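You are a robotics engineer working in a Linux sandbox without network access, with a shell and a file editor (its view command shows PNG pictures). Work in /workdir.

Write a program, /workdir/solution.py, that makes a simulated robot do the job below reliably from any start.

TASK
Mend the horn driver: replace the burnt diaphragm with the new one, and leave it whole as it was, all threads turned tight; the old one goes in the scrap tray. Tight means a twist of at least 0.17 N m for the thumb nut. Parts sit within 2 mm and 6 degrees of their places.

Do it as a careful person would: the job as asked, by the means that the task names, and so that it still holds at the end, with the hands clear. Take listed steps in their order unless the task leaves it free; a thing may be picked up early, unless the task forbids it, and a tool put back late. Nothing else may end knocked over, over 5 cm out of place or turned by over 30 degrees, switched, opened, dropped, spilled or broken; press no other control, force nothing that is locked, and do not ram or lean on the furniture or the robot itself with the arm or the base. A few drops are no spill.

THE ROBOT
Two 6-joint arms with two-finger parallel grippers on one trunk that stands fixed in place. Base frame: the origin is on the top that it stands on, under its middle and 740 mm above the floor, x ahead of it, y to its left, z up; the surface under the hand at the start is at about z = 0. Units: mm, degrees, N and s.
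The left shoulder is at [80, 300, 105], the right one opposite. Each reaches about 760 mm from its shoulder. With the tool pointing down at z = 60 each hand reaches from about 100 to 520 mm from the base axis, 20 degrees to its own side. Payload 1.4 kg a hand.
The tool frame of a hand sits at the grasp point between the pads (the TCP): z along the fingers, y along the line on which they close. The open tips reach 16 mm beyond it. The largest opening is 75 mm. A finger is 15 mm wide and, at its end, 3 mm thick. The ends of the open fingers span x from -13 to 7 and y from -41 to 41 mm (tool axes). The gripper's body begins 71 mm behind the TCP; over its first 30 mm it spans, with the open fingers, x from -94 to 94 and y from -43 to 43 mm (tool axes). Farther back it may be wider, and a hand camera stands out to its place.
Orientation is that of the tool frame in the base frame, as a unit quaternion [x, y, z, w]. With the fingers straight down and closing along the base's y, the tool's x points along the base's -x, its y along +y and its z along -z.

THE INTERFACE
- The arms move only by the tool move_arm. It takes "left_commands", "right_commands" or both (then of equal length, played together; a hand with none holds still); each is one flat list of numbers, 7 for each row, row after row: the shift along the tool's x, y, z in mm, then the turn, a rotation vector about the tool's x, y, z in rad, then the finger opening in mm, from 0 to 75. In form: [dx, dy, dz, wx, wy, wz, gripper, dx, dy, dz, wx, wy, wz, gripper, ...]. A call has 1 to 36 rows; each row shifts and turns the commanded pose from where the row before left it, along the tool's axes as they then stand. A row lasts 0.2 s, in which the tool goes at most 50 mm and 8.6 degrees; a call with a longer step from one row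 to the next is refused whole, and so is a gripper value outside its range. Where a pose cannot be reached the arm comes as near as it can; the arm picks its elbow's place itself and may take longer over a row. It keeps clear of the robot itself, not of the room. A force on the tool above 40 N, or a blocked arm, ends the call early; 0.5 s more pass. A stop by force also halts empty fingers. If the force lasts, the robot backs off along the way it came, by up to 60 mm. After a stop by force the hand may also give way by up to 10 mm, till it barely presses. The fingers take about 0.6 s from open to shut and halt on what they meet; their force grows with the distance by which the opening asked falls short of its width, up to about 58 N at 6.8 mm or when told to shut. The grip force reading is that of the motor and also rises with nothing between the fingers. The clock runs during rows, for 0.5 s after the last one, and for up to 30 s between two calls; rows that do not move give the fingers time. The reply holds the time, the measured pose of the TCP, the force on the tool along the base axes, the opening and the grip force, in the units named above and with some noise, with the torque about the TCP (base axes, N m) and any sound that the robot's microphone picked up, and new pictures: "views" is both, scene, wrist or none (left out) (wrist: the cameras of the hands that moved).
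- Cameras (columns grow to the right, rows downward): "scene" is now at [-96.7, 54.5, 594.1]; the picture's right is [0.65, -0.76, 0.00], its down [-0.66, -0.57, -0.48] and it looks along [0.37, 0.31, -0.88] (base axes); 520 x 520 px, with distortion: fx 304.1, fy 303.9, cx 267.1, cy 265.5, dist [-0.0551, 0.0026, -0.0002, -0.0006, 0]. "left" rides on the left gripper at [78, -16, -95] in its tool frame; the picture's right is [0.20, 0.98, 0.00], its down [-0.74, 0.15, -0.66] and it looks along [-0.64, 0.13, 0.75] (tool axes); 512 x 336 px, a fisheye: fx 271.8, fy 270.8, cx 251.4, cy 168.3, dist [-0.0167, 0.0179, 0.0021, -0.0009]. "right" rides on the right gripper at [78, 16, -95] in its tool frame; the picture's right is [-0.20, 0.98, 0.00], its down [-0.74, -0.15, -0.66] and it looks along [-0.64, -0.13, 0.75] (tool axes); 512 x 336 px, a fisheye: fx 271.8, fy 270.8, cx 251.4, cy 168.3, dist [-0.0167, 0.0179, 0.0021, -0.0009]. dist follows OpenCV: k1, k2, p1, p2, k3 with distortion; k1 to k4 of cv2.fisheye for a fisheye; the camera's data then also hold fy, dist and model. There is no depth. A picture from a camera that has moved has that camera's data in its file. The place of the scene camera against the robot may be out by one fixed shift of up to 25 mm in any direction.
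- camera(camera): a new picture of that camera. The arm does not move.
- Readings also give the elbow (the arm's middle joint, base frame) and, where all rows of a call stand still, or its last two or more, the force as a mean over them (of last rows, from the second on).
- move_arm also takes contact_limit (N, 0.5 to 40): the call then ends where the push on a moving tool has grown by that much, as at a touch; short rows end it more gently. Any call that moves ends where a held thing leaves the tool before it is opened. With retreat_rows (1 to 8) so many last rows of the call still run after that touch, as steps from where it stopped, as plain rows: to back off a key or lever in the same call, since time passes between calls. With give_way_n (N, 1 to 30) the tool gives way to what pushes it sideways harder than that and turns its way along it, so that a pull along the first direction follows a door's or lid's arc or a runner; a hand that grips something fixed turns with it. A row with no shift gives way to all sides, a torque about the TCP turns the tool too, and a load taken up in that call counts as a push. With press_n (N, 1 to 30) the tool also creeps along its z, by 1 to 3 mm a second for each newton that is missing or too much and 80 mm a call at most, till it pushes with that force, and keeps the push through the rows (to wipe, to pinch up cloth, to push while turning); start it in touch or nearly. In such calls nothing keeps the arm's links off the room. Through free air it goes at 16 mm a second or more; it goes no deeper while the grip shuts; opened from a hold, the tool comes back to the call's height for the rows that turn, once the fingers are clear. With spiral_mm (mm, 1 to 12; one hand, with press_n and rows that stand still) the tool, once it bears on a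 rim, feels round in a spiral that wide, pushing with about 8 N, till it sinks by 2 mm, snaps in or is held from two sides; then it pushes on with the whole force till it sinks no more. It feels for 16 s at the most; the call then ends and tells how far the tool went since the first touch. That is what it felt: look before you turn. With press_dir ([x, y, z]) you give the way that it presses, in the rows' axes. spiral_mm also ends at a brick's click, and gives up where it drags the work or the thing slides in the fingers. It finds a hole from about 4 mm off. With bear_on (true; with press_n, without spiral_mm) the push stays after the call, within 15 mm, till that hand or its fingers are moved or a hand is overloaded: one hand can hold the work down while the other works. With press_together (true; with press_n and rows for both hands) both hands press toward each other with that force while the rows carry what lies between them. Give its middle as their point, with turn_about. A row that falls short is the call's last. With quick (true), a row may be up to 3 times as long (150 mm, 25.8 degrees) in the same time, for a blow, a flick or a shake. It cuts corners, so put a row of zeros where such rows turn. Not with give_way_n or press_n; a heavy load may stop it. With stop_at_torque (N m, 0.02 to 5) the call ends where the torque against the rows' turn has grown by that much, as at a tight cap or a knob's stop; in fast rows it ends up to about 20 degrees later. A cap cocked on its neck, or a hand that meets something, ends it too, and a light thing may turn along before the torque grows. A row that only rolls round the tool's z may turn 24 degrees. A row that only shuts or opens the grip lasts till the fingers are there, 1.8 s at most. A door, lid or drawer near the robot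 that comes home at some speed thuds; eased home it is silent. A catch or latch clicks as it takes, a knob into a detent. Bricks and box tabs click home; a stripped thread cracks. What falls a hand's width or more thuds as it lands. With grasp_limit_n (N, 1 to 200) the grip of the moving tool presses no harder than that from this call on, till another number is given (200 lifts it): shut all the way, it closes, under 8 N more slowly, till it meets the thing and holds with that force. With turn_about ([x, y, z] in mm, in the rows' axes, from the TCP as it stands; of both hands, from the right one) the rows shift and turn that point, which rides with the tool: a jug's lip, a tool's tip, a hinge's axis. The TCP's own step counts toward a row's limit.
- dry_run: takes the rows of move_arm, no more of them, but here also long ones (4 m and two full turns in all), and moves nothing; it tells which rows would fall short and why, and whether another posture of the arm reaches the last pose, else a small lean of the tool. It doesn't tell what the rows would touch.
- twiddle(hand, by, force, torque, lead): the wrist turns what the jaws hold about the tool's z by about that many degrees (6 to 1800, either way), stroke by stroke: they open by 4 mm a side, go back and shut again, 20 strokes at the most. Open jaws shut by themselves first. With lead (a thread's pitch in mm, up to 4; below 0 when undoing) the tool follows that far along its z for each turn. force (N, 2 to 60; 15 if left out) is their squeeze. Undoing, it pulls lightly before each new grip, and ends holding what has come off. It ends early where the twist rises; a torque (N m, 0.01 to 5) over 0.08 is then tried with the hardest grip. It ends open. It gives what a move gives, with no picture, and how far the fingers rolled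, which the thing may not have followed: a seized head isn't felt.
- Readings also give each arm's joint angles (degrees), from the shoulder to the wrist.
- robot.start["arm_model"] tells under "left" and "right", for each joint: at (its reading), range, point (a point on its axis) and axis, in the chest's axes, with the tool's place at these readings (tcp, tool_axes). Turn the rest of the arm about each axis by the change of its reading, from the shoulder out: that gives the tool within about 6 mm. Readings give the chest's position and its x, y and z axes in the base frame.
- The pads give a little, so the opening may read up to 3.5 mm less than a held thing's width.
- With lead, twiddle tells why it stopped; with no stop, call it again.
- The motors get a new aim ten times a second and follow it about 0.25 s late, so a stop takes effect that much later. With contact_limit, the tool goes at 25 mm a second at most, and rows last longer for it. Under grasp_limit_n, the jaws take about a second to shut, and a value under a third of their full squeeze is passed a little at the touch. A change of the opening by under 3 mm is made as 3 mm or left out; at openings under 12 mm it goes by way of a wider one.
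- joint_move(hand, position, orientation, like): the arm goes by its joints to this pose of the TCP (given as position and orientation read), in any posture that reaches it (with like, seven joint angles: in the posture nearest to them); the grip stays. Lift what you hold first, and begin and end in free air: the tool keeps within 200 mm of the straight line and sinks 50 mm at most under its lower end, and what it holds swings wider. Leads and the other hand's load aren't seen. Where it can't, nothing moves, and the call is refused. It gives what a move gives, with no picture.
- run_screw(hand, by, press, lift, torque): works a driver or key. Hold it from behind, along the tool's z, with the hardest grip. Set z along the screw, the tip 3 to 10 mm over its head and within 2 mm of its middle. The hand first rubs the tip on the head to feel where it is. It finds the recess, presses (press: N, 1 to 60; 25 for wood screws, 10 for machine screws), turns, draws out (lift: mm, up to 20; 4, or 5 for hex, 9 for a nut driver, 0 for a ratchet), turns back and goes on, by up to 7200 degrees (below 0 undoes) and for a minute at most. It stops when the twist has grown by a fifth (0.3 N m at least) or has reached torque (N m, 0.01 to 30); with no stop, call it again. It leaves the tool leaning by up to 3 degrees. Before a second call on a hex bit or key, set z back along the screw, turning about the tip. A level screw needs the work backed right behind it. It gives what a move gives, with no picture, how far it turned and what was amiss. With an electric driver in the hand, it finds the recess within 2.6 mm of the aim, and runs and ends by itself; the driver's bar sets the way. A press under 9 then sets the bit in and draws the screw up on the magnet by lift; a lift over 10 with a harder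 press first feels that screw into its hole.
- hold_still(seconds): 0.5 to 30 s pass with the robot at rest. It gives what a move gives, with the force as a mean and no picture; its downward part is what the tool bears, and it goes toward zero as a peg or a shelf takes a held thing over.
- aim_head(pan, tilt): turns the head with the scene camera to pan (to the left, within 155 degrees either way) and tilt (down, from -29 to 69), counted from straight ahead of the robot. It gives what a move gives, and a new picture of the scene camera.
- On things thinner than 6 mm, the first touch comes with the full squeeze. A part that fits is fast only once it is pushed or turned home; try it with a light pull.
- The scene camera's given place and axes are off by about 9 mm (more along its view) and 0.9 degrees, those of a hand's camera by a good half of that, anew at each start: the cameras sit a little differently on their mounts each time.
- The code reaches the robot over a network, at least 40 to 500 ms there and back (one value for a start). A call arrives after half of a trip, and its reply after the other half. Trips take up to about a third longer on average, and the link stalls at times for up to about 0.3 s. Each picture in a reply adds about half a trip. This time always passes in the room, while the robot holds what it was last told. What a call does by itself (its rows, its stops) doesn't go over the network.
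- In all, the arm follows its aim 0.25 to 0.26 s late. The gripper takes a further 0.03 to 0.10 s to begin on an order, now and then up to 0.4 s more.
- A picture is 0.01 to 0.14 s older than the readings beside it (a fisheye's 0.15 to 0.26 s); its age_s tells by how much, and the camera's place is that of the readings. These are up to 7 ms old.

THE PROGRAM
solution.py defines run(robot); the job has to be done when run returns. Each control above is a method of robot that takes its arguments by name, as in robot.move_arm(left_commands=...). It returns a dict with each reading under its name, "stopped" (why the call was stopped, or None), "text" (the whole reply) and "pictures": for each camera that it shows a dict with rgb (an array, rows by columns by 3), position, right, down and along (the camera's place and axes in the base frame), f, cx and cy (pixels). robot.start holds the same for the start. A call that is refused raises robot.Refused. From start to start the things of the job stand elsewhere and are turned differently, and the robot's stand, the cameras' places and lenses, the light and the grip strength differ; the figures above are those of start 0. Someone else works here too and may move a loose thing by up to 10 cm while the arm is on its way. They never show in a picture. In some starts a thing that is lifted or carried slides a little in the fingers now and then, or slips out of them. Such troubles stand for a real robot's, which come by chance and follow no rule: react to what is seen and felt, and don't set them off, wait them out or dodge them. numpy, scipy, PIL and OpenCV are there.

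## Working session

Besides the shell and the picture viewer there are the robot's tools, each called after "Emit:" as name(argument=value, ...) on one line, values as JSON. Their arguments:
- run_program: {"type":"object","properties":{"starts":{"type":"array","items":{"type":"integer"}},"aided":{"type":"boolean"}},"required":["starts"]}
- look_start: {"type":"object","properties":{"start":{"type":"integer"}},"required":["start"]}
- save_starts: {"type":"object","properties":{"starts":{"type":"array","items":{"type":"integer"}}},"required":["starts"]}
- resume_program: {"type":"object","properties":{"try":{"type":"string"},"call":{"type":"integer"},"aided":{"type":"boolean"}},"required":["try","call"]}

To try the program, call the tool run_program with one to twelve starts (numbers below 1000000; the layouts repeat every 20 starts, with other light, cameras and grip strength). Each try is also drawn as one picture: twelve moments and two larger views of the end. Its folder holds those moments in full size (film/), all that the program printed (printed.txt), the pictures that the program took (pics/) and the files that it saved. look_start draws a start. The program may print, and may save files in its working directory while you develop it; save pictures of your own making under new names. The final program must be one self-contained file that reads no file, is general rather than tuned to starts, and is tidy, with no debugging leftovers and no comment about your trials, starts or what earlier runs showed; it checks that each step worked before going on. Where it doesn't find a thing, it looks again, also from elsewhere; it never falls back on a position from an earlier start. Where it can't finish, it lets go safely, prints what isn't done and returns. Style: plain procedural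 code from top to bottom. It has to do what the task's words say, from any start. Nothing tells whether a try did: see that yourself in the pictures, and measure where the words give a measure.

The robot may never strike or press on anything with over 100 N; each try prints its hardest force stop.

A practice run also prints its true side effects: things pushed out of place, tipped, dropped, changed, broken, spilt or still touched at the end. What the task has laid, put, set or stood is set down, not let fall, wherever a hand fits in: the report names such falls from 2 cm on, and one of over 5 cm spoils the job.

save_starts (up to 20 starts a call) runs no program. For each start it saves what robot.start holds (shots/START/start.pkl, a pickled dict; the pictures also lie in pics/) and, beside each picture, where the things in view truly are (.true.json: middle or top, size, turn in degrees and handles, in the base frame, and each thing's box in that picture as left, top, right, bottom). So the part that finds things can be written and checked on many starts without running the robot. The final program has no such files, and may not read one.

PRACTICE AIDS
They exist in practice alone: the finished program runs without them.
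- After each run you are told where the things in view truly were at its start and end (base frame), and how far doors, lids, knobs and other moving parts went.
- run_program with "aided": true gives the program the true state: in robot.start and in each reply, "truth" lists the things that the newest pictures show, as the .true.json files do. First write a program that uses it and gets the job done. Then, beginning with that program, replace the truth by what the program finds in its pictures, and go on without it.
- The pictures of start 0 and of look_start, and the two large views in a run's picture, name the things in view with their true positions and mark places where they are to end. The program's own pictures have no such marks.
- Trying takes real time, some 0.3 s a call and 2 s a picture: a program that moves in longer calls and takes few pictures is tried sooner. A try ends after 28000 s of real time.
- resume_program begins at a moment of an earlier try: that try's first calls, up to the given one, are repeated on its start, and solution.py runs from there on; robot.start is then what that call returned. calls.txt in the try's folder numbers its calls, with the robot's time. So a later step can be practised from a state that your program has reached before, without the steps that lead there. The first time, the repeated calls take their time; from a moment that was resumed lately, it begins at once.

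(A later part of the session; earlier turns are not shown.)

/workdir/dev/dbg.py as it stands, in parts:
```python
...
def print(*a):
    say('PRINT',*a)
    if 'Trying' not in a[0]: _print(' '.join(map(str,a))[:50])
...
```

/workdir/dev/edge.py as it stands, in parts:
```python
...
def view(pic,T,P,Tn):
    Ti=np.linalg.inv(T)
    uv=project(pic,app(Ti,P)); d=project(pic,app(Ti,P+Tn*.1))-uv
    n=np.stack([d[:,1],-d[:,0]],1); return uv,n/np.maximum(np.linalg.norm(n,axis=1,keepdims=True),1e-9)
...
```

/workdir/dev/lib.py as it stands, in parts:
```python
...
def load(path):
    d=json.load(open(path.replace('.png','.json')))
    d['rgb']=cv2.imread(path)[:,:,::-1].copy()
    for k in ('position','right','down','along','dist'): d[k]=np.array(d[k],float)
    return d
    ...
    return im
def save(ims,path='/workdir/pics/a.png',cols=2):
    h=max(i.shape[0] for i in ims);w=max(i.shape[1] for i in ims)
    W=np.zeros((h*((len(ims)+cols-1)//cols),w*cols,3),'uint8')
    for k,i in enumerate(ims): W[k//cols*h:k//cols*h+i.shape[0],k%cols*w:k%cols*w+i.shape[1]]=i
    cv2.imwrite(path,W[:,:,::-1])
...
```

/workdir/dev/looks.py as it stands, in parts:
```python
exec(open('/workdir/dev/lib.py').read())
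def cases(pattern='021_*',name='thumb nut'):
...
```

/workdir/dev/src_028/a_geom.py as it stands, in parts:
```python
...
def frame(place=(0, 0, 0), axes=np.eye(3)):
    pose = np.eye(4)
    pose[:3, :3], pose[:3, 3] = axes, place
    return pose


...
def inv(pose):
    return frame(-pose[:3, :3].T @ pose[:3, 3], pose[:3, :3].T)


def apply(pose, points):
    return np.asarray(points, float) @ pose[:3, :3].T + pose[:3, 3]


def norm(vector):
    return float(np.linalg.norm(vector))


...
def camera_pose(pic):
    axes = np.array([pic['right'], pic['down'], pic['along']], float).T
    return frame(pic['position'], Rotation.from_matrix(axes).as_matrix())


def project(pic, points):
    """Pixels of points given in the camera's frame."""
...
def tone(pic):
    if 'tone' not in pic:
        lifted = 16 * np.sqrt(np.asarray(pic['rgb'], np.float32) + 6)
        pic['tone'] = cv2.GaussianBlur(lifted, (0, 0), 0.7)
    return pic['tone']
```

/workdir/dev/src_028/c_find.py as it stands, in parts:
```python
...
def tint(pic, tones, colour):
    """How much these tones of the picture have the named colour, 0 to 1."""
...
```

Emit:
run_program(starts=[64,65,66,67,68,69,70,71,88,101])

```text
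start 64: the program ran to its end; ended at 872 s after 579 calls; force stops 0; side effects: none; picture: runs/030_start64/film.png
truly, at the start (base frame, mm): new diaphragm middle [287.0, 85.0, 27.0], turned -7.0 degrees; driver back cap middle [271.0, 305.0, 80.0], turned -90.0 degrees; thumb nut middle [229.0, 305.0, 86.0], turned -90.0 degrees; thumb nut middle [313.0, 257.0, 86.0], turned -90.0 degrees; thumb nut middle [313.0, 353.0, 86.0], turned -90.0 degrees; scrap tray inside top [255.0, 460.0, 20.0], turned -90.0 degrees; yellow patch lead middle [370.0, -300.0, 3.0]; horn driver magnet middle [285.0, 305.0, 49.0], turned -90.0 degrees; yellow patch plug middle [413.0, -194.0, 7.0], turned 0.0 degrees; driver board middle [315.0, 210.0, 12.0], turned -90.0 degrees; yellow patch plug middle [327.0, -194.0, 7.0], turned 0.0 degrees; blue patch plug middle [288.0, -194.0, 7.0], turned 0.0 degrees; blue patch lead middle [245.0, -300.0, 3.0]; driver leaflet middle [579.0, 446.0, 133.0], turned -90.0 degrees; scrap tray middle [255.0, 460.0, 29.0], turned -90.0 degrees; blue patch plug middle [202.0, -194.0, 7.0], turned 0.0 degrees
truly, at the end (base frame, mm): driver back cap middle [271.0, 305.0, 79.0], turned -90.0 degrees; thumb nut middle [229.0, 305.0, 86.0], turned -63.0 degrees; thumb nut middle [313.0, 256.0, 86.0], turned 15.0 degrees; thumb nut middle [313.0, 353.0, 86.0], turned 19.0 degrees; burnt diaphragm middle [257.0, 460.0, 31.0], turned -90.0 degrees; scrap tray inside top [255.0, 460.0, 20.0], turned -90.0 degrees; yellow patch lead middle [370.0, -300.0, 3.0]; horn driver magnet middle [285.0, 305.0, 49.0], turned -90.0 degrees; yellow patch plug middle [413.0, -194.0, 7.0], turned 0.0 degrees; yellow patch plug middle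 [327.0, -194.0, 7.0], turned 0.0 degrees; driver board middle [315.0, 210.0, 12.0], turned -90.0 degrees; blue patch plug middle [288.0, -194.0, 7.0], turned 0.0 degrees; blue patch lead middle [245.0, -300.0, 3.0]; driver leaflet middle [579.0, 446.0, 133.0], turned -90.0 degrees; blue patch plug middle [202.0, -194.0, 7.0], turned 0.0 degrees; scrap tray middle [255.0, 460.0, 29.0], turned -90.0 degrees
The horn driver is mended.

start 65: the program ran to its end; ended at 1136 s after 674 calls; force stops 0; side effects: none; picture: runs/030_start65/film.png
truly, at the start (base frame, mm): new diaphragm middle [202.0, 170.0, 27.0], turned 171.0 degrees; driver back cap middle [271.0, 305.0, 80.0], turned -90.0 degrees; thumb nut middle [229.0, 305.0, 86.0], turned -90.0 degrees; thumb nut middle [313.0, 257.0, 86.0], turned -90.0 degrees; thumb nut middle [313.0, 353.0, 86.0], turned -90.0 degrees; scrap tray inside top [255.0, 460.0, 20.0], turned -90.0 degrees; yellow patch lead middle [370.0, -300.0, 3.0]; horn driver magnet middle [285.0, 305.0, 49.0], turned -90.0 degrees; yellow patch plug middle [413.0, -194.0, 7.0], turned 0.0 degrees; driver board middle [315.0, 210.0, 12.0], turned -90.0 degrees; yellow patch plug middle [327.0, -194.0, 7.0], turned 0.0 degrees; blue patch plug middle [288.0, -194.0, 7.0], turned 0.0 degrees; blue patch lead middle [245.0, -300.0, 3.0]; driver leaflet middle [579.0, 431.0, 133.0], turned -87.0 degrees; scrap tray middle [255.0, 460.0, 29.0], turned -90.0 degrees; blue patch plug middle [202.0, -194.0, 7.0], turned 0.0 degrees
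truly, at the end (base frame, mm): driver back cap middle [272.0, 304.0, 79.0], turned -90.0 degrees; thumb nut middle [229.0, 305.0, 86.0], turned 33.0 degrees; thumb nut middle [313.0, 256.0, 86.0], turned 31.0 degrees; thumb nut middle [313.0, 353.0, 86.0], turned 12.0 degrees; burnt diaphragm middle [256.0, 458.0, 31.0], turned -90.0 degrees; scrap tray inside top [255.0, 460.0, 20.0], turned -90.0 degrees; yellow patch lead middle [370.0, -300.0, 3.0]; horn driver magnet middle [285.0, 305.0, 49.0], turned -90.0 degrees; yellow patch plug middle [413.0, -194.0, 7.0], turned 0.0 degrees; driver board middle [315.0, 210.0, 12.0], turned -90.0 degrees; yellow patch plug middle [327.0, -194.0, 7.0], turned 0.0 degrees; blue patch plug middle [288.0, -194.0, 7.0], turned 0.0 degrees; blue patch lead middle [245.0, -300.0, 3.0]; driver leaflet middle [579.0, 431.0, 133.0], turned -87.0 degrees; blue patch plug middle [202.0, -194.0, 7.0], turned 0.0 degrees; scrap tray middle [255.0, 460.0, 29.0], turned -90.0 degrees
Trying again: the thumb nut slipped out of the fingers
The horn driver is mended.

start 66: the program ran to its end; ended at 1167 s after 742 calls; force stops 0; side effects: none; picture: runs/030_start66/film.png
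truly, at the start (base frame, mm): new diaphragm middle [285.0, -211.0, 27.0], turned 16.0 degrees; driver back cap middle [271.0, 105.0, 80.0], turned -90.0 degrees; thumb nut middle [229.0, 105.0, 86.0], turned -90.0 degrees; thumb nut middle [313.0, 57.0, 86.0], turned -90.0 degrees; thumb nut middle [313.0, 153.0, 86.0], turned -90.0 degrees; scrap tray inside top [255.0, 260.0, 20.0], turned -90.0 degrees; yellow patch plug middle [413.0, -394.0, 7.0], turned 0.0 degrees; green patch plug middle [413.0, 414.0, 7.0], turned 180.0 degrees; yellow patch plug middle [327.0, -394.0, 7.0], turned 0.0 degrees; scrap tray middle [255.0, 260.0, 29.0], turned -90.0 degrees; driver leaflet middle [580.0, 329.0, 133.0], turned -87.0 degrees; green patch plug middle [327.0, 414.0, 7.0], turned -180.0 degrees; blue patch plug middle [288.0, -394.0, 7.0], turned 0.0 degrees; red patch plug middle [288.0, 414.0, 7.0], turned 180.0 degrees; horn driver magnet middle [285.0, 105.0, 49.0], turned -90.0 degrees; yellow patch lead middle [370.0, -500.0, 3.0]
truly, at the end (base frame, mm): driver back cap middle [270.0, 105.0, 79.0], turned -89.0 degrees; thumb nut middle [229.0, 105.0, 86.0], turned 19.0 degrees; thumb nut middle [313.0, 57.0, 86.0], turned 36.0 degrees; thumb nut middle [313.0, 154.0, 86.0], turned 17.0 degrees; burnt diaphragm middle [258.0, 258.0, 31.0], turned -45.0 degrees; scrap tray inside top [255.0, 260.0, 20.0], turned -90.0 degrees; yellow patch plug middle [413.0, -394.0, 7.0], turned 0.0 degrees; scrap tray middle [255.0, 260.0, 29.0], turned -90.0 degrees; yellow patch plug middle [327.0, -394.0, 7.0], turned 0.0 degrees; green patch plug middle [413.0, 414.0, 7.0], turned 180.0 degrees; driver leaflet middle [580.0, 329.0, 133.0], turned -87.0 degrees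; green patch plug middle [327.0, 414.0, 7.0], turned -180.0 degrees; blue patch plug middle [288.0, -394.0, 7.0], turned 0.0 degrees; red patch plug middle [288.0, 414.0, 7.0], turned 180.0 degrees; horn driver magnet middle [285.0, 105.0, 49.0], turned -90.0 degrees; yellow patch lead middle [370.0, -500.0, 3.0]
Trying again: the thumb nut slipped out of the fingers
The horn driver is mended.

start 67: the program ran to its end; ended at 878 s after 564 calls; force stops 0; side effects: none; picture: runs/030_start67/film.png
truly, at the start (base frame, mm): new diaphragm middle [304.0, 76.0, 27.0], turned 54.0 degrees; driver back cap middle [271.0, 305.0, 80.0], turned -90.0 degrees; thumb nut middle [229.0, 305.0, 86.0], turned -90.0 degrees; thumb nut middle [313.0, 257.0, 86.0], turned -90.0 degrees; thumb nut middle [313.0, 353.0, 86.0], turned -90.0 degrees; scrap tray inside top [255.0, 460.0, 20.0], turned -90.0 degrees; yellow patch lead middle [370.0, -300.0, 3.0]; horn driver magnet middle [285.0, 305.0, 49.0], turned -90.0 degrees; yellow patch plug middle [413.0, -194.0, 7.0], turned 0.0 degrees; driver board middle [315.0, 210.0, 12.0], turned -90.0 degrees; yellow patch plug middle [327.0, -194.0, 7.0], turned 0.0 degrees; blue patch plug middle [288.0, -194.0, 7.0], turned 0.0 degrees; blue patch lead middle [245.0, -300.0, 3.0]; scrap tray middle [255.0, 460.0, 29.0], turned -90.0 degrees; blue patch plug middle [202.0, -194.0, 7.0], turned 0.0 degrees; driver leaflet middle [584.0, 483.0, 133.0], turned -85.0 degrees
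truly, at the end (base frame, mm): driver back cap middle [270.0, 306.0, 79.0], turned -90.0 degrees; thumb nut middle [229.0, 305.0, 86.0], turned 97.0 degrees; thumb nut middle [313.0, 256.0, 86.0], turned 30.0 degrees; thumb nut middle [313.0, 353.0, 86.0], turned 84.0 degrees; burnt diaphragm middle [255.0, 457.0, 31.0], turned -7.0 degrees; scrap tray inside top [255.0, 460.0, 20.0], turned -90.0 degrees; yellow patch lead middle [370.0, -300.0, 3.0]; horn driver magnet middle [285.0, 305.0, 49.0], turned -90.0 degrees; yellow patch plug middle [413.0, -194.0, 7.0], turned 0.0 degrees; yellow patch plug middle [327.0, -194.0, 7.0], turned 0.0 degrees; driver board middle [315.0, 210.0, 12.0], turned -90.0 degrees; blue patch plug middle [288.0, -194.0, 7.0], turned 0.0 degrees; blue patch lead middle [245.0, -300.0, 3.0]; scrap tray middle [255.0, 460.0, 29.0], turned -90.0 degrees; blue patch plug middle [202.0, -194.0, 7.0], turned 0.0 degrees; driver leaflet middle [584.0, 483.0, 133.0], turned -85.0 degrees
Trying again: the back cap slipped out of the fingers
The horn driver is mended.

start 68: the program ran to its end; ended at 1034 s after 625 calls; force stops 0; side effects: none; picture: runs/030_start68/film.png
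truly, at the start (base frame, mm): new diaphragm middle [188.0, -216.0, 27.0], turned 76.0 degrees; driver back cap middle [271.0, 105.0, 80.0], turned -90.0 degrees; thumb nut middle [229.0, 105.0, 86.0], turned -90.0 degrees; thumb nut middle [313.0, 57.0, 86.0], turned -90.0 degrees; thumb nut middle [313.0, 153.0, 86.0], turned -90.0 degrees; scrap tray inside top [255.0, 260.0, 20.0], turned -90.0 degrees; yellow patch plug middle [413.0, -394.0, 7.0], turned 0.0 degrees; green patch plug middle [413.0, 414.0, 7.0], turned 180.0 degrees; driver leaflet middle [570.0, 325.0, 133.0], turned -87.0 degrees; yellow patch plug middle [327.0, -394.0, 7.0], turned 0.0 degrees; scrap tray middle [255.0, 260.0, 29.0], turned -90.0 degrees; green patch plug middle [327.0, 414.0, 7.0], turned -180.0 degrees; blue patch plug middle [288.0, -394.0, 7.0], turned 0.0 degrees; red patch plug middle [288.0, 414.0, 7.0], turned 180.0 degrees; horn driver magnet middle [285.0, 105.0, 49.0], turned -90.0 degrees; yellow patch lead middle [370.0, -500.0, 3.0]
truly, at the end (base frame, mm): driver back cap middle [271.0, 106.0, 79.0], turned -90.0 degrees; thumb nut middle [229.0, 105.0, 86.0], turned 20.0 degrees; thumb nut middle [313.0, 57.0, 86.0], turned 21.0 degrees; thumb nut middle [313.0, 154.0, 86.0], turned 18.0 degrees; burnt diaphragm middle [260.0, 260.0, 31.0], turned -51.0 degrees; scrap tray inside top [255.0, 260.0, 20.0], turned -90.0 degrees; yellow patch plug middle [413.0, -394.0, 7.0], turned 0.0 degrees; driver leaflet middle [570.0, 325.0, 133.0], turned -87.0 degrees; yellow patch plug middle [327.0, -394.0, 7.0], turned 0.0 degrees; green patch plug middle [413.0, 414.0, 7.0], turned 180.0 degrees; scrap tray middle [255.0, 260.0, 29.0], turned -90.0 degrees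; blue patch plug middle [288.0, -394.0, 7.0], turned 0.0 degrees; green patch plug middle [327.0, 414.0, 7.0], turned -180.0 degrees; red patch plug middle [288.0, 414.0, 7.0], turned 180.0 degrees; yellow patch lead middle [370.0, -500.0, 3.0]; horn driver magnet middle [285.0, 105.0, 49.0], turned -90.0 degrees
The horn driver is mended.

start 69: the program ran to its end; ended at 877 s after 576 calls; force stops 0; side effects: none; picture: runs/030_start69/film.png
truly, at the start (base frame, mm): new diaphragm middle [266.0, 102.0, 27.0], turned -140.0 degrees; driver back cap middle [271.0, 305.0, 80.0], turned -90.0 degrees; thumb nut middle [229.0, 305.0, 86.0], turned -90.0 degrees; thumb nut middle [313.0, 257.0, 86.0], turned -90.0 degrees; thumb nut middle [313.0, 353.0, 86.0], turned -90.0 degrees; scrap tray inside top [255.0, 460.0, 20.0], turned -90.0 degrees; yellow patch lead middle [370.0, -300.0, 3.0]; horn driver magnet middle [285.0, 305.0, 49.0], turned -90.0 degrees; yellow patch plug middle [413.0, -194.0, 7.0], turned 0.0 degrees; driver board middle [315.0, 210.0, 12.0], turned -90.0 degrees; yellow patch plug middle [327.0, -194.0, 7.0], turned 0.0 degrees; blue patch plug middle [288.0, -194.0, 7.0], turned 0.0 degrees; blue patch lead middle [245.0, -300.0, 3.0]; scrap tray middle [255.0, 460.0, 29.0], turned -90.0 degrees; blue patch plug middle [202.0, -194.0, 7.0], turned 0.0 degrees; driver leaflet middle [577.0, 511.0, 133.0], turned -86.0 degrees
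truly, at the end (base frame, mm): driver back cap middle [270.0, 305.0, 79.0], turned -90.0 degrees; thumb nut middle [229.0, 305.0, 86.0], turned 23.0 degrees; thumb nut middle [313.0, 256.0, 86.0], turned 31.0 degrees; thumb nut middle [313.0, 353.0, 86.0], turned 23.0 degrees; burnt diaphragm middle [253.0, 458.0, 31.0], turned -6.0 degrees; scrap tray inside top [255.0, 460.0, 20.0], turned -90.0 degrees; yellow patch lead middle [370.0, -300.0, 3.0]; horn driver magnet middle [285.0, 305.0, 49.0], turned -90.0 degrees; yellow patch plug middle [413.0, -194.0, 7.0], turned 0.0 degrees; yellow patch plug middle [327.0, -194.0, 7.0], turned 0.0 degrees; driver board middle [315.0, 210.0, 12.0], turned -90.0 degrees; blue patch plug middle [288.0, -194.0, 7.0], turned 0.0 degrees; blue patch lead middle [245.0, -300.0, 3.0]; blue patch plug middle [202.0, -194.0, 7.0], turned 0.0 degrees; scrap tray middle [255.0, 460.0, 29.0], turned -90.0 degrees; driver leaflet middle [577.0, 511.0, 133.0], turned -86.0 degrees
The horn driver is mended.

start 70: the program ran to its end; ended at 908 s after 596 calls; force stops 0; side effects: none; picture: runs/030_start70/film.png
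truly, at the start (base frame, mm): new diaphragm middle [291.0, 97.0, 27.0], turned -130.0 degrees; driver back cap middle [271.0, 305.0, 80.0], turned -90.0 degrees; thumb nut middle [229.0, 305.0, 86.0], turned -90.0 degrees; thumb nut middle [313.0, 257.0, 86.0], turned -90.0 degrees; thumb nut middle [313.0, 353.0, 86.0], turned -90.0 degrees; scrap tray inside top [255.0, 460.0, 20.0], turned -90.0 degrees; yellow patch lead middle [370.0, -300.0, 3.0]; horn driver magnet middle [285.0, 305.0, 49.0], turned -90.0 degrees; yellow patch plug middle [413.0, -194.0, 7.0], turned 0.0 degrees; yellow patch plug middle [327.0, -194.0, 7.0], turned 0.0 degrees; driver board middle [315.0, 210.0, 12.0], turned -90.0 degrees; blue patch plug middle [288.0, -194.0, 7.0], turned 0.0 degrees; blue patch lead middle [245.0, -300.0, 3.0]; scrap tray middle [255.0, 460.0, 29.0], turned -90.0 degrees; blue patch plug middle [202.0, -194.0, 7.0], turned 0.0 degrees; driver leaflet middle [564.0, 575.0, 133.0], turned -89.0 degrees
truly, at the end (base frame, mm): driver back cap middle [271.0, 305.0, 79.0], turned -91.0 degrees; thumb nut middle [229.0, 305.0, 86.0], turned 69.0 degrees; thumb nut middle [313.0, 256.0, 86.0], turned 16.0 degrees; thumb nut middle [313.0, 353.0, 86.0], turned 17.0 degrees; burnt diaphragm middle [256.0, 457.0, 31.0], turned -90.0 degrees; scrap tray inside top [255.0, 460.0, 20.0], turned -90.0 degrees; yellow patch lead middle [370.0, -300.0, 3.0]; horn driver magnet middle [285.0, 305.0, 49.0], turned -90.0 degrees; yellow patch plug middle [413.0, -194.0, 7.0], turned 0.0 degrees; driver board middle [315.0, 210.0, 12.0], turned -90.0 degrees; yellow patch plug middle [327.0, -194.0, 7.0], turned 0.0 degrees; blue patch plug middle [288.0, -194.0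, 7.0], turned 0.0 degrees; blue patch lead middle [245.0, -300.0, 3.0]; scrap tray middle [255.0, 460.0, 29.0], turned -90.0 degrees; blue patch plug middle [202.0, -194.0, 7.0], turned 0.0 degrees; driver leaflet middle [564.0, 575.0, 133.0], turned -89.0 degrees
The horn driver is mended.

start 71: the program ran to its end; ended at 1858 s after 840 calls; force stops 0; side effects: hd nut0 on the floor; picture: runs/030_start71/film.png
truly, at the start (base frame, mm): new diaphragm middle [307.0, -202.0, 27.0], turned 131.0 degrees; driver back cap middle [271.0, 105.0, 80.0], turned -90.0 degrees; thumb nut middle [229.0, 105.0, 86.0], turned -90.0 degrees; thumb nut middle [313.0, 57.0, 86.0], turned -90.0 degrees; thumb nut middle [313.0, 153.0, 86.0], turned -90.0 degrees; scrap tray inside top [255.0, 260.0, 20.0], turned -90.0 degrees; yellow patch plug middle [413.0, -394.0, 7.0], turned 0.0 degrees; green patch plug middle [413.0, 414.0, 7.0], turned 180.0 degrees; yellow patch plug middle [327.0, -394.0, 7.0], turned 0.0 degrees; scrap tray middle [255.0, 260.0, 29.0], turned -90.0 degrees; driver leaflet middle [571.0, 344.0, 133.0], turned -88.0 degrees; green patch plug middle [327.0, 414.0, 7.0], turned -180.0 degrees; blue patch plug middle [288.0, -394.0, 7.0], turned 0.0 degrees; red patch plug middle [288.0, 414.0, 7.0], turned 180.0 degrees; horn driver magnet middle [285.0, 105.0, 49.0], turned -90.0 degrees; yellow patch lead middle [370.0, -500.0, 3.0]
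truly, at the end (base frame, mm): new diaphragm middle [245.0, 10.0, 27.0], turned 103.0 degrees; driver back cap middle [271.0, 105.0, 80.0], turned -90.0 degrees; thumb nut middle [313.0, 57.0, 86.0], turned -90.0 degrees; thumb nut middle [313.0, 154.0, 86.0], turned -90.0 degrees; scrap tray inside top [255.0, 260.0, 20.0], turned -90.0 degrees; yellow patch plug middle [413.0, -394.0, 7.0], turned 0.0 degrees; scrap tray middle [255.0, 260.0, 29.0], turned -90.0 degrees; yellow patch plug middle [327.0, -394.0, 7.0], turned 0.0 degrees; driver leaflet middle [571.0, 344.0, 133.0], turned -88.0 degrees; blue patch plug middle [288.0, -394.0, 7.0], turned 0.0 degrees; horn driver magnet middle [285.0, 105.0, 49.0], turned -90.0 degrees; blue patch plug middle [202.0, -394.0, 7.0], turned 0.0 degrees; yellow patch lead middle [370.0, -500.0, 3.0]; blue patch lead middle [245.0, -500.0, 3.0]; driver board middle [315.0, 10.0, 12.0], turned -90.0 degrees
Trying again: the thumb nut slipped out of the fingers
Trying again: the thumb nut was not found
Trying again: the thumb nut was not found
Trying again: the thumb nut was not found
Trying again: the thumb nut was not found
Trying again: the thumb nut was not found
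Trying again: the thumb nut was not found
Trying again: the thumb nut was not found
Trying again: the thumb nut was not found
Trying again: the thumb nut was not found
Not done: take off thumb nut 1; take off thumb nut 2; take off thumb nut 3; take off the back cap; lay the burnt diaphragm in the scrap tray; fit the new diaphragm; fit the back cap; screw on thumb nut 3; screw on thumb nut 2; screw on thumb nut 1; tighten thumb nut 1; tighten thumb nut 2; tighten thumb nut 3

start 88: the program ran to its end; ended at 1135 s after 668 calls; force stops 0; side effects: none; picture: runs/030_start88/film.png
truly, at the start (base frame, mm): new diaphragm middle [188.0, -216.0, 27.0], turned 76.0 degrees; driver back cap middle [271.0, 105.0, 80.0], turned -90.0 degrees; thumb nut middle [229.0, 105.0, 86.0], turned -90.0 degrees; thumb nut middle [313.0, 57.0, 86.0], turned -90.0 degrees; thumb nut middle [313.0, 153.0, 86.0], turned -90.0 degrees; scrap tray inside top [255.0, 260.0, 20.0], turned -90.0 degrees; yellow patch plug middle [413.0, -394.0, 7.0], turned 0.0 degrees; green patch plug middle [413.0, 414.0, 7.0], turned 180.0 degrees; driver leaflet middle [570.0, 325.0, 133.0], turned -87.0 degrees; yellow patch plug middle [327.0, -394.0, 7.0], turned 0.0 degrees; scrap tray middle [255.0, 260.0, 29.0], turned -90.0 degrees; green patch plug middle [327.0, 414.0, 7.0], turned -180.0 degrees; blue patch plug middle [288.0, -394.0, 7.0], turned 0.0 degrees; red patch plug middle [288.0, 414.0, 7.0], turned 180.0 degrees; horn driver magnet middle [285.0, 105.0, 49.0], turned -90.0 degrees; yellow patch lead middle [370.0, -500.0, 3.0]
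truly, at the end (base frame, mm): driver back cap middle [270.0, 105.0, 79.0], turned -90.0 degrees; thumb nut middle [229.0, 105.0, 86.0], turned 17.0 degrees; thumb nut middle [313.0, 57.0, 86.0], turned 35.0 degrees; thumb nut middle [313.0, 154.0, 86.0], turned 21.0 degrees; burnt diaphragm middle [258.0, 259.0, 31.0], turned -46.0 degrees; scrap tray inside top [255.0, 260.0, 20.0], turned -90.0 degrees; yellow patch plug middle [413.0, -394.0, 7.0], turned 0.0 degrees; driver leaflet middle [570.0, 325.0, 133.0], turned -87.0 degrees; green patch plug middle [413.0, 414.0, 7.0], turned 180.0 degrees; yellow patch plug middle [327.0, -394.0, 7.0], turned 0.0 degrees; scrap tray middle [255.0, 260.0, 29.0], turned -90.0 degrees; green patch plug middle [327.0, 414.0, 7.0], turned -180.0 degrees; blue patch plug middle [288.0, -394.0, 7.0], turned 0.0 degrees; red patch plug middle [288.0, 414.0, 7.0], turned 180.0 degrees; horn driver magnet middle [285.0, 105.0, 49.0], turned -90.0 degrees; yellow patch lead middle [370.0, -500.0, 3.0]
Trying again: the new diaphragm is not where it was
The horn driver is mended.

start 101: the program ran to its end; ended at 1148 s after 640 calls; force stops 0; side effects: none; picture: runs/030_start101/film.png
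truly, at the start (base frame, mm): new diaphragm middle [193.0, -156.0, 27.0], turned -21.0 degrees; driver back cap middle [271.0, 105.0, 80.0], turned -90.0 degrees; thumb nut middle [229.0, 105.0, 86.0], turned -90.0 degrees; thumb nut middle [313.0, 57.0, 86.0], turned -90.0 degrees; thumb nut middle [313.0, 153.0, 86.0], turned -90.0 degrees; scrap tray inside top [255.0, 260.0, 20.0], turned -90.0 degrees; yellow patch plug middle [413.0, -394.0, 7.0], turned 0.0 degrees; green patch plug middle [413.0, 414.0, 7.0], turned 180.0 degrees; yellow patch plug middle [327.0, -394.0, 7.0], turned 0.0 degrees; scrap tray middle [255.0, 260.0, 29.0], turned -90.0 degrees; driver leaflet middle [584.0, 318.0, 133.0], turned -88.0 degrees; green patch plug middle [327.0, 414.0, 7.0], turned -180.0 degrees; blue patch plug middle [288.0, -394.0, 7.0], turned 0.0 degrees; red patch plug middle [288.0, 414.0, 7.0], turned 180.0 degrees; horn driver magnet middle [285.0, 105.0, 49.0], turned -90.0 degrees; yellow patch lead middle [370.0, -500.0, 3.0]
truly, at the end (base frame, mm): driver back cap middle [270.0, 104.0, 79.0], turned -90.0 degrees; thumb nut middle [229.0, 105.0, 86.0], turned 18.0 degrees; thumb nut middle [313.0, 56.0, 86.0], turned 17.0 degrees; thumb nut middle [313.0, 153.0, 86.0], turned 106.0 degrees; burnt diaphragm middle [259.0, 261.0, 31.0], turned -46.0 degrees; scrap tray inside top [255.0, 260.0, 20.0], turned -90.0 degrees; yellow patch plug middle [413.0, -394.0, 7.0], turned 0.0 degrees; yellow patch plug middle [327.0, -394.0, 7.0], turned 0.0 degrees; scrap tray middle [255.0, 260.0, 29.0], turned -90.0 degrees; driver leaflet middle [584.0, 318.0, 133.0], turned -88.0 degrees; green patch plug middle [413.0, 414.0, 7.0], turned 180.0 degrees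; blue patch plug middle [288.0, -394.0, 7.0], turned 0.0 degrees; green patch plug middle [327.0, 414.0, 7.0], turned -180.0 degrees; red patch plug middle [288.0, 414.0, 7.0], turned 180.0 degrees; horn driver magnet middle [285.0, 105.0, 49.0], turned -90.0 degrees; yellow patch lead middle [370.0, -500.0, 3.0]
The horn driver is mended.
```

```bash
cd /workdir
cat > /tmp/m6.py <<'E'
exec(open('/workdir/dev/lib.py').read())
tiles=[]
for d in sorted(glob.glob('/workdir/runs/030_*'))+['/workdir/runs/029_start54','/workdir/runs/029_start62']:
    s=int(d.split('start')[1]);y=305 if s%20 in (0,4,5,7,9,10,12,16,17,18,19) else 105
    if s==71: continue
    best=None
    for f in sorted(glob.glob(d+'/pics/*_left.png'),reverse=True):
        pic=load(f);view=camera_pose(pic)
        if norm(view[:2,3]-[285,y])>130 or not 180<view[2,3]<225: continue
        guess=inv(view)@frame([285,y,62]);px=project(pic,apply(guess,[0,0,16]))
        if not(100<px[0]<400 and 60<px[1]<260): continue
        blue=tint(pic,tone(pic),'blue')[int(px[1])-50:int(px[1])+30,int(px[0])-50:int(px[0])+50]
        if (blue>.8).mean()<.12: best=f,pic,px;break
    im=np.zeros((300,300,3),'uint8')
    if best:
        im=cv2.resize(cv2.getRectSubPix(best[1]['rgb'],(250,250),tuple(map(float,best[2]))),(300,300))
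        cv2.putText(im,'%d: %s'%(s,os.path.basename(best[0])[:3]),(4,16),0,.55,(255,255,0),1)
    tiles.append(im)
while len(tiles)%4: tiles.append(tiles[0]*0)
cv2.imwrite('pics/seated_030.png',np.vstack([np.hstack(tiles[i:i+4]) for i in range(0,len(tiles),4)])[...,::-1])
fs=[f for f in sorted(glob.glob('/workdir/runs/030_start71/pics/*.png')) if 70<int(os.path.basename(f)[:3])<150]
for f in fs: print(os.path.basename(f)[:5],np.round(load(f)['position']).astype(int).tolist(),end=' ')
E
python3 /tmp/m6.py
```

```text
071_l [303, 158, 203] 081_l [302, 156, 201] 101_l [301, 156, 202] 118_l [205, 33, 215] 123_l [175, 157, 238] 125_l [168, 63, 236] 128_l [262, 185, 234] 129_s [-63, 5, 608] 131_l [289, 192, 240] 133_l [196, 71, 237] 138_l [63, 256, 190] 139_s [-83, 44, 599] 144_l [272, 121, 234] 145_s [-72, -16, 599] 146_s [-122, 81, 599] 
```

View /workdir/pics/seated_030.png

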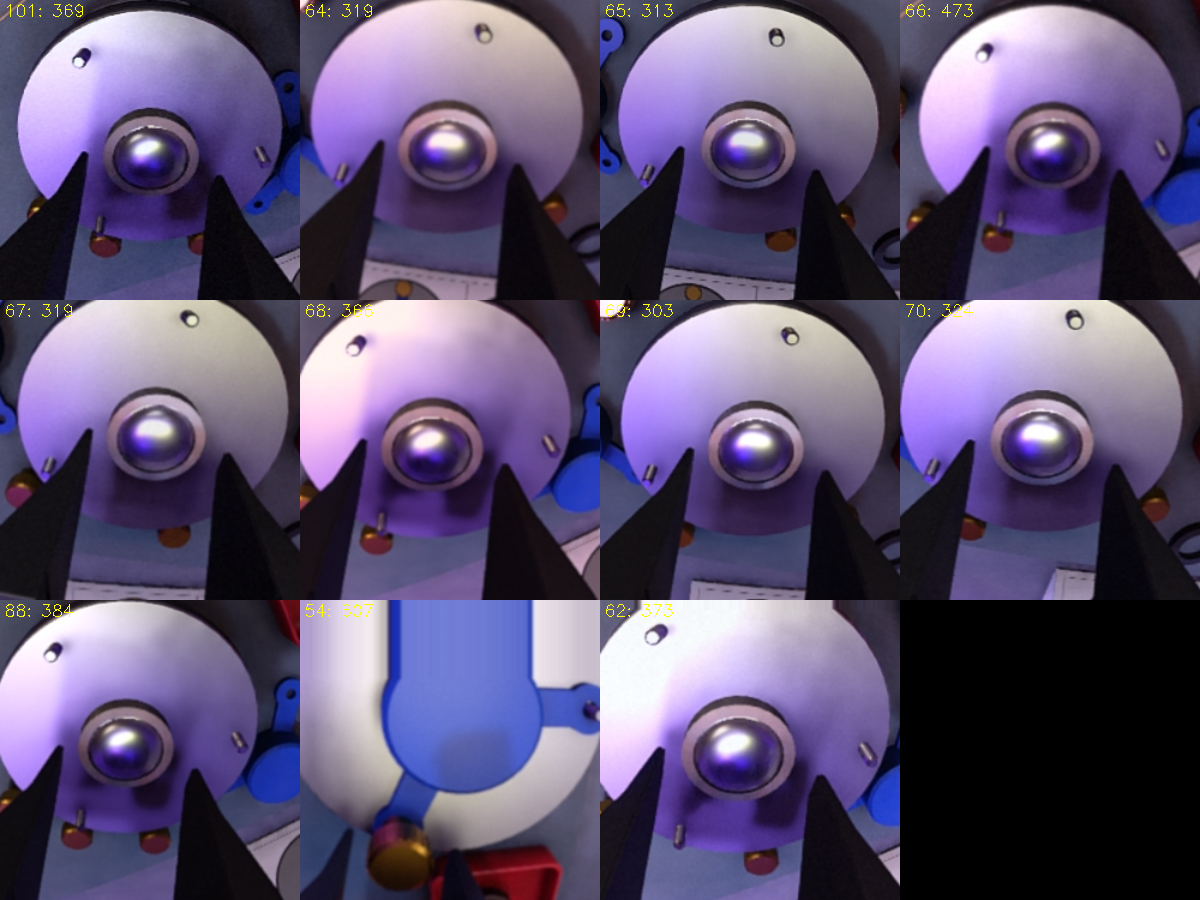

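View /workdir/runs/030_start71/film.png

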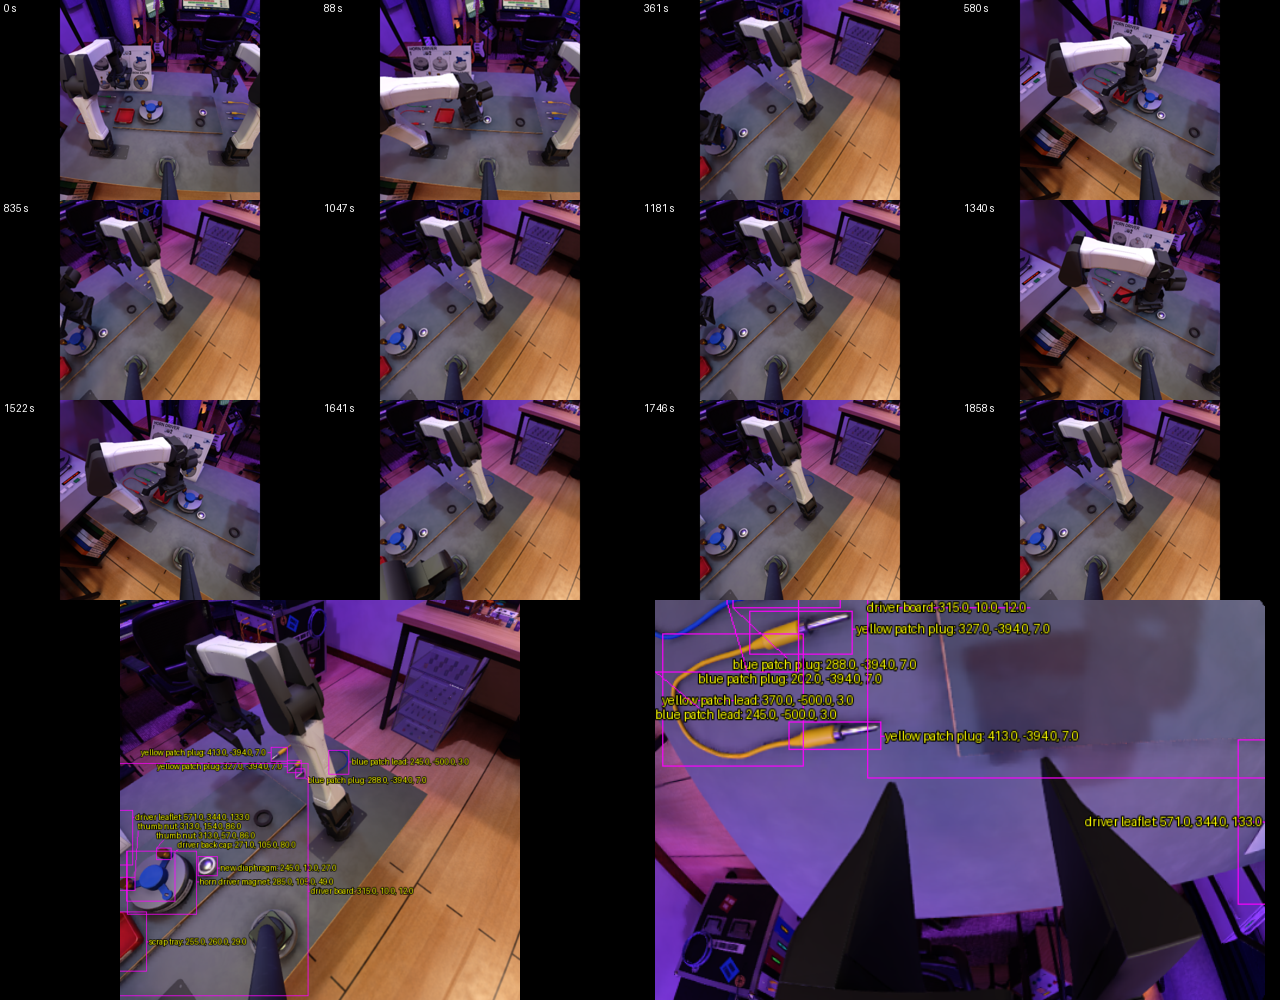

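```bash
cd /workdir && sed -n 116,130p runs/030_start71/calls.txt | tr '\n' ';'; python3 - <<'E'
exec(open('/workdir/dev/lib.py').read())
ims=[]
for n in ('118_left','123_left','125_left','128_left','129_scene'):
    im=cv2.imread('runs/030_start71/pics/%s.png'%n)
    if 'scene' in n: im=im[150:486,4:516]
    im=np.ascontiguousarray(im);cv2.putText(im,'71: '+n,(4,16),0,.55,(0,255,255),1);ims.append(im)
best=None
for f in sorted(glob.glob('runs/029_start54/pics/*_left.png')):
    k=int(os.path.basename(f)[:3]);pic=load(f);view=camera_pose(pic)
    if not 300<k<520 or norm(view[:2,3]-[285,105])>130 or not 180<view[2,3]<225: continue
    px=project(pic,apply(inv(view),[285,105,78]))
    if not(170<px[0]<330 and 110<px[1]<260): continue
    if (tint(pic,tone(pic),'blue')[int(px[1])-50:int(px[1])+30,int(px[0])-50:int(px[0])+50]>.8).mean()<.12: best=f
im=cv2.imread(best);cv2.putText(im,'54: '+os.path.basename(best),(4,16),0,.55,(0,255,255),1);ims.append(im)
cv2.imwrite('pics/a.png',np.vstack([np.hstack(ims[:3]),np.hstack(ims[3:])]))
E
```

```text
116 231.3 s move_arm;117 232.3 s move_arm;118 236.6 s aim_head;119 239.0 s aim_head;120 240.3 s move_arm;121 242.0 s move_arm;122 243.1 s move_arm;123 244.1 s move_arm;124 248.8 s aim_head;125 250.0 s move_arm;126 251.3 s move_arm;127 252.6 s move_arm;128 253.7 s move_arm;129 257.6 s move_arm;130 258.6 s move_arm;
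```

View /workdir/pics/a.png

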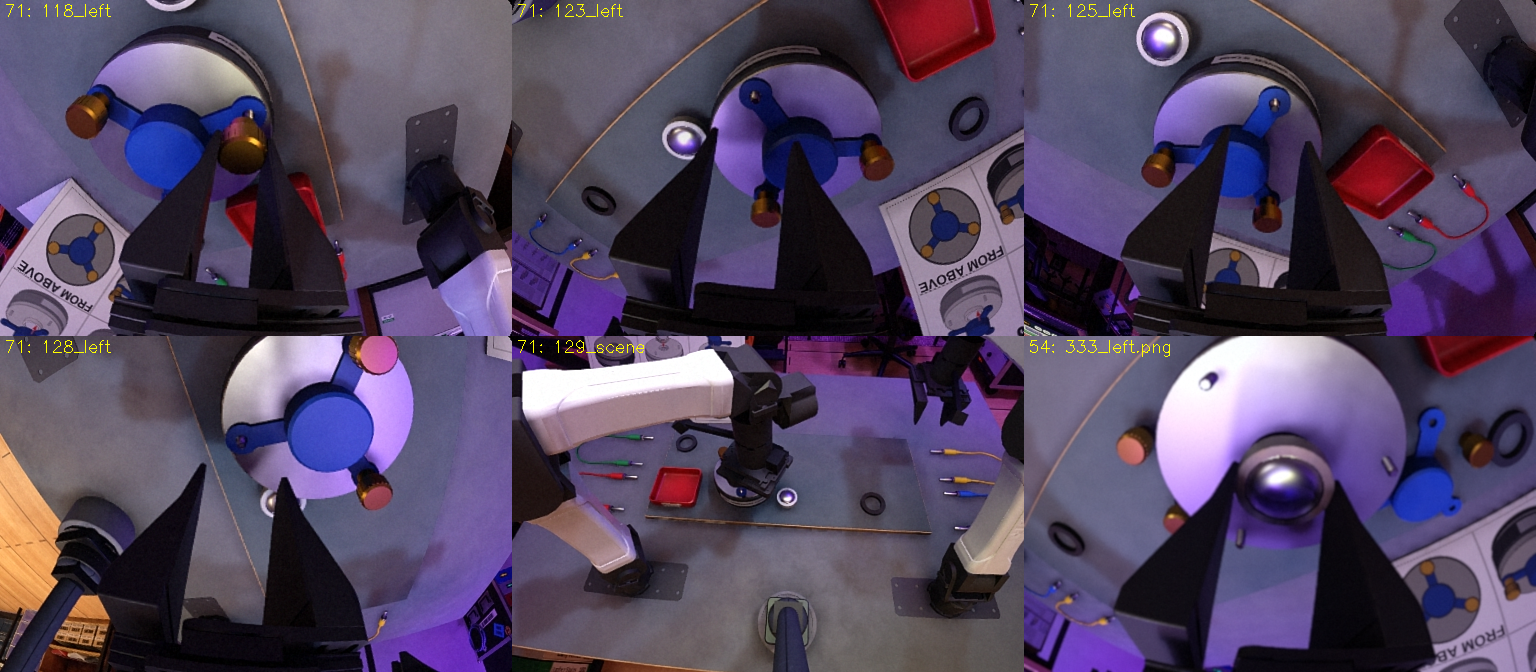

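```bash
cd /workdir && cmp solution.py runs/030_start101/solution.py && cmp solution.py runs/029_start52/solution.py && echo "solution.py is the file that was tried"; cat runs/029_*/printed.txt runs/030_*/printed.txt | cut -c1-60 | sort | uniq -c
```

```text
solution.py is the file that was tried
      1 Not done: take off thumb nut 1; take off thumb nut 2; take o
     21 The horn driver is mended.
      1 Trying again: a thumb nut does not catch its thread
      2 Trying again: the back cap slipped out of the fingers
      1 Trying again: the burnt diaphragm slipped out of the fingers
      2 Trying again: the new diaphragm is not where it was
      2 Trying again: the thumb nut is not where it was
      7 Trying again: the thumb nut slipped out of the fingers
      9 Trying again: the thumb nut was not found
```

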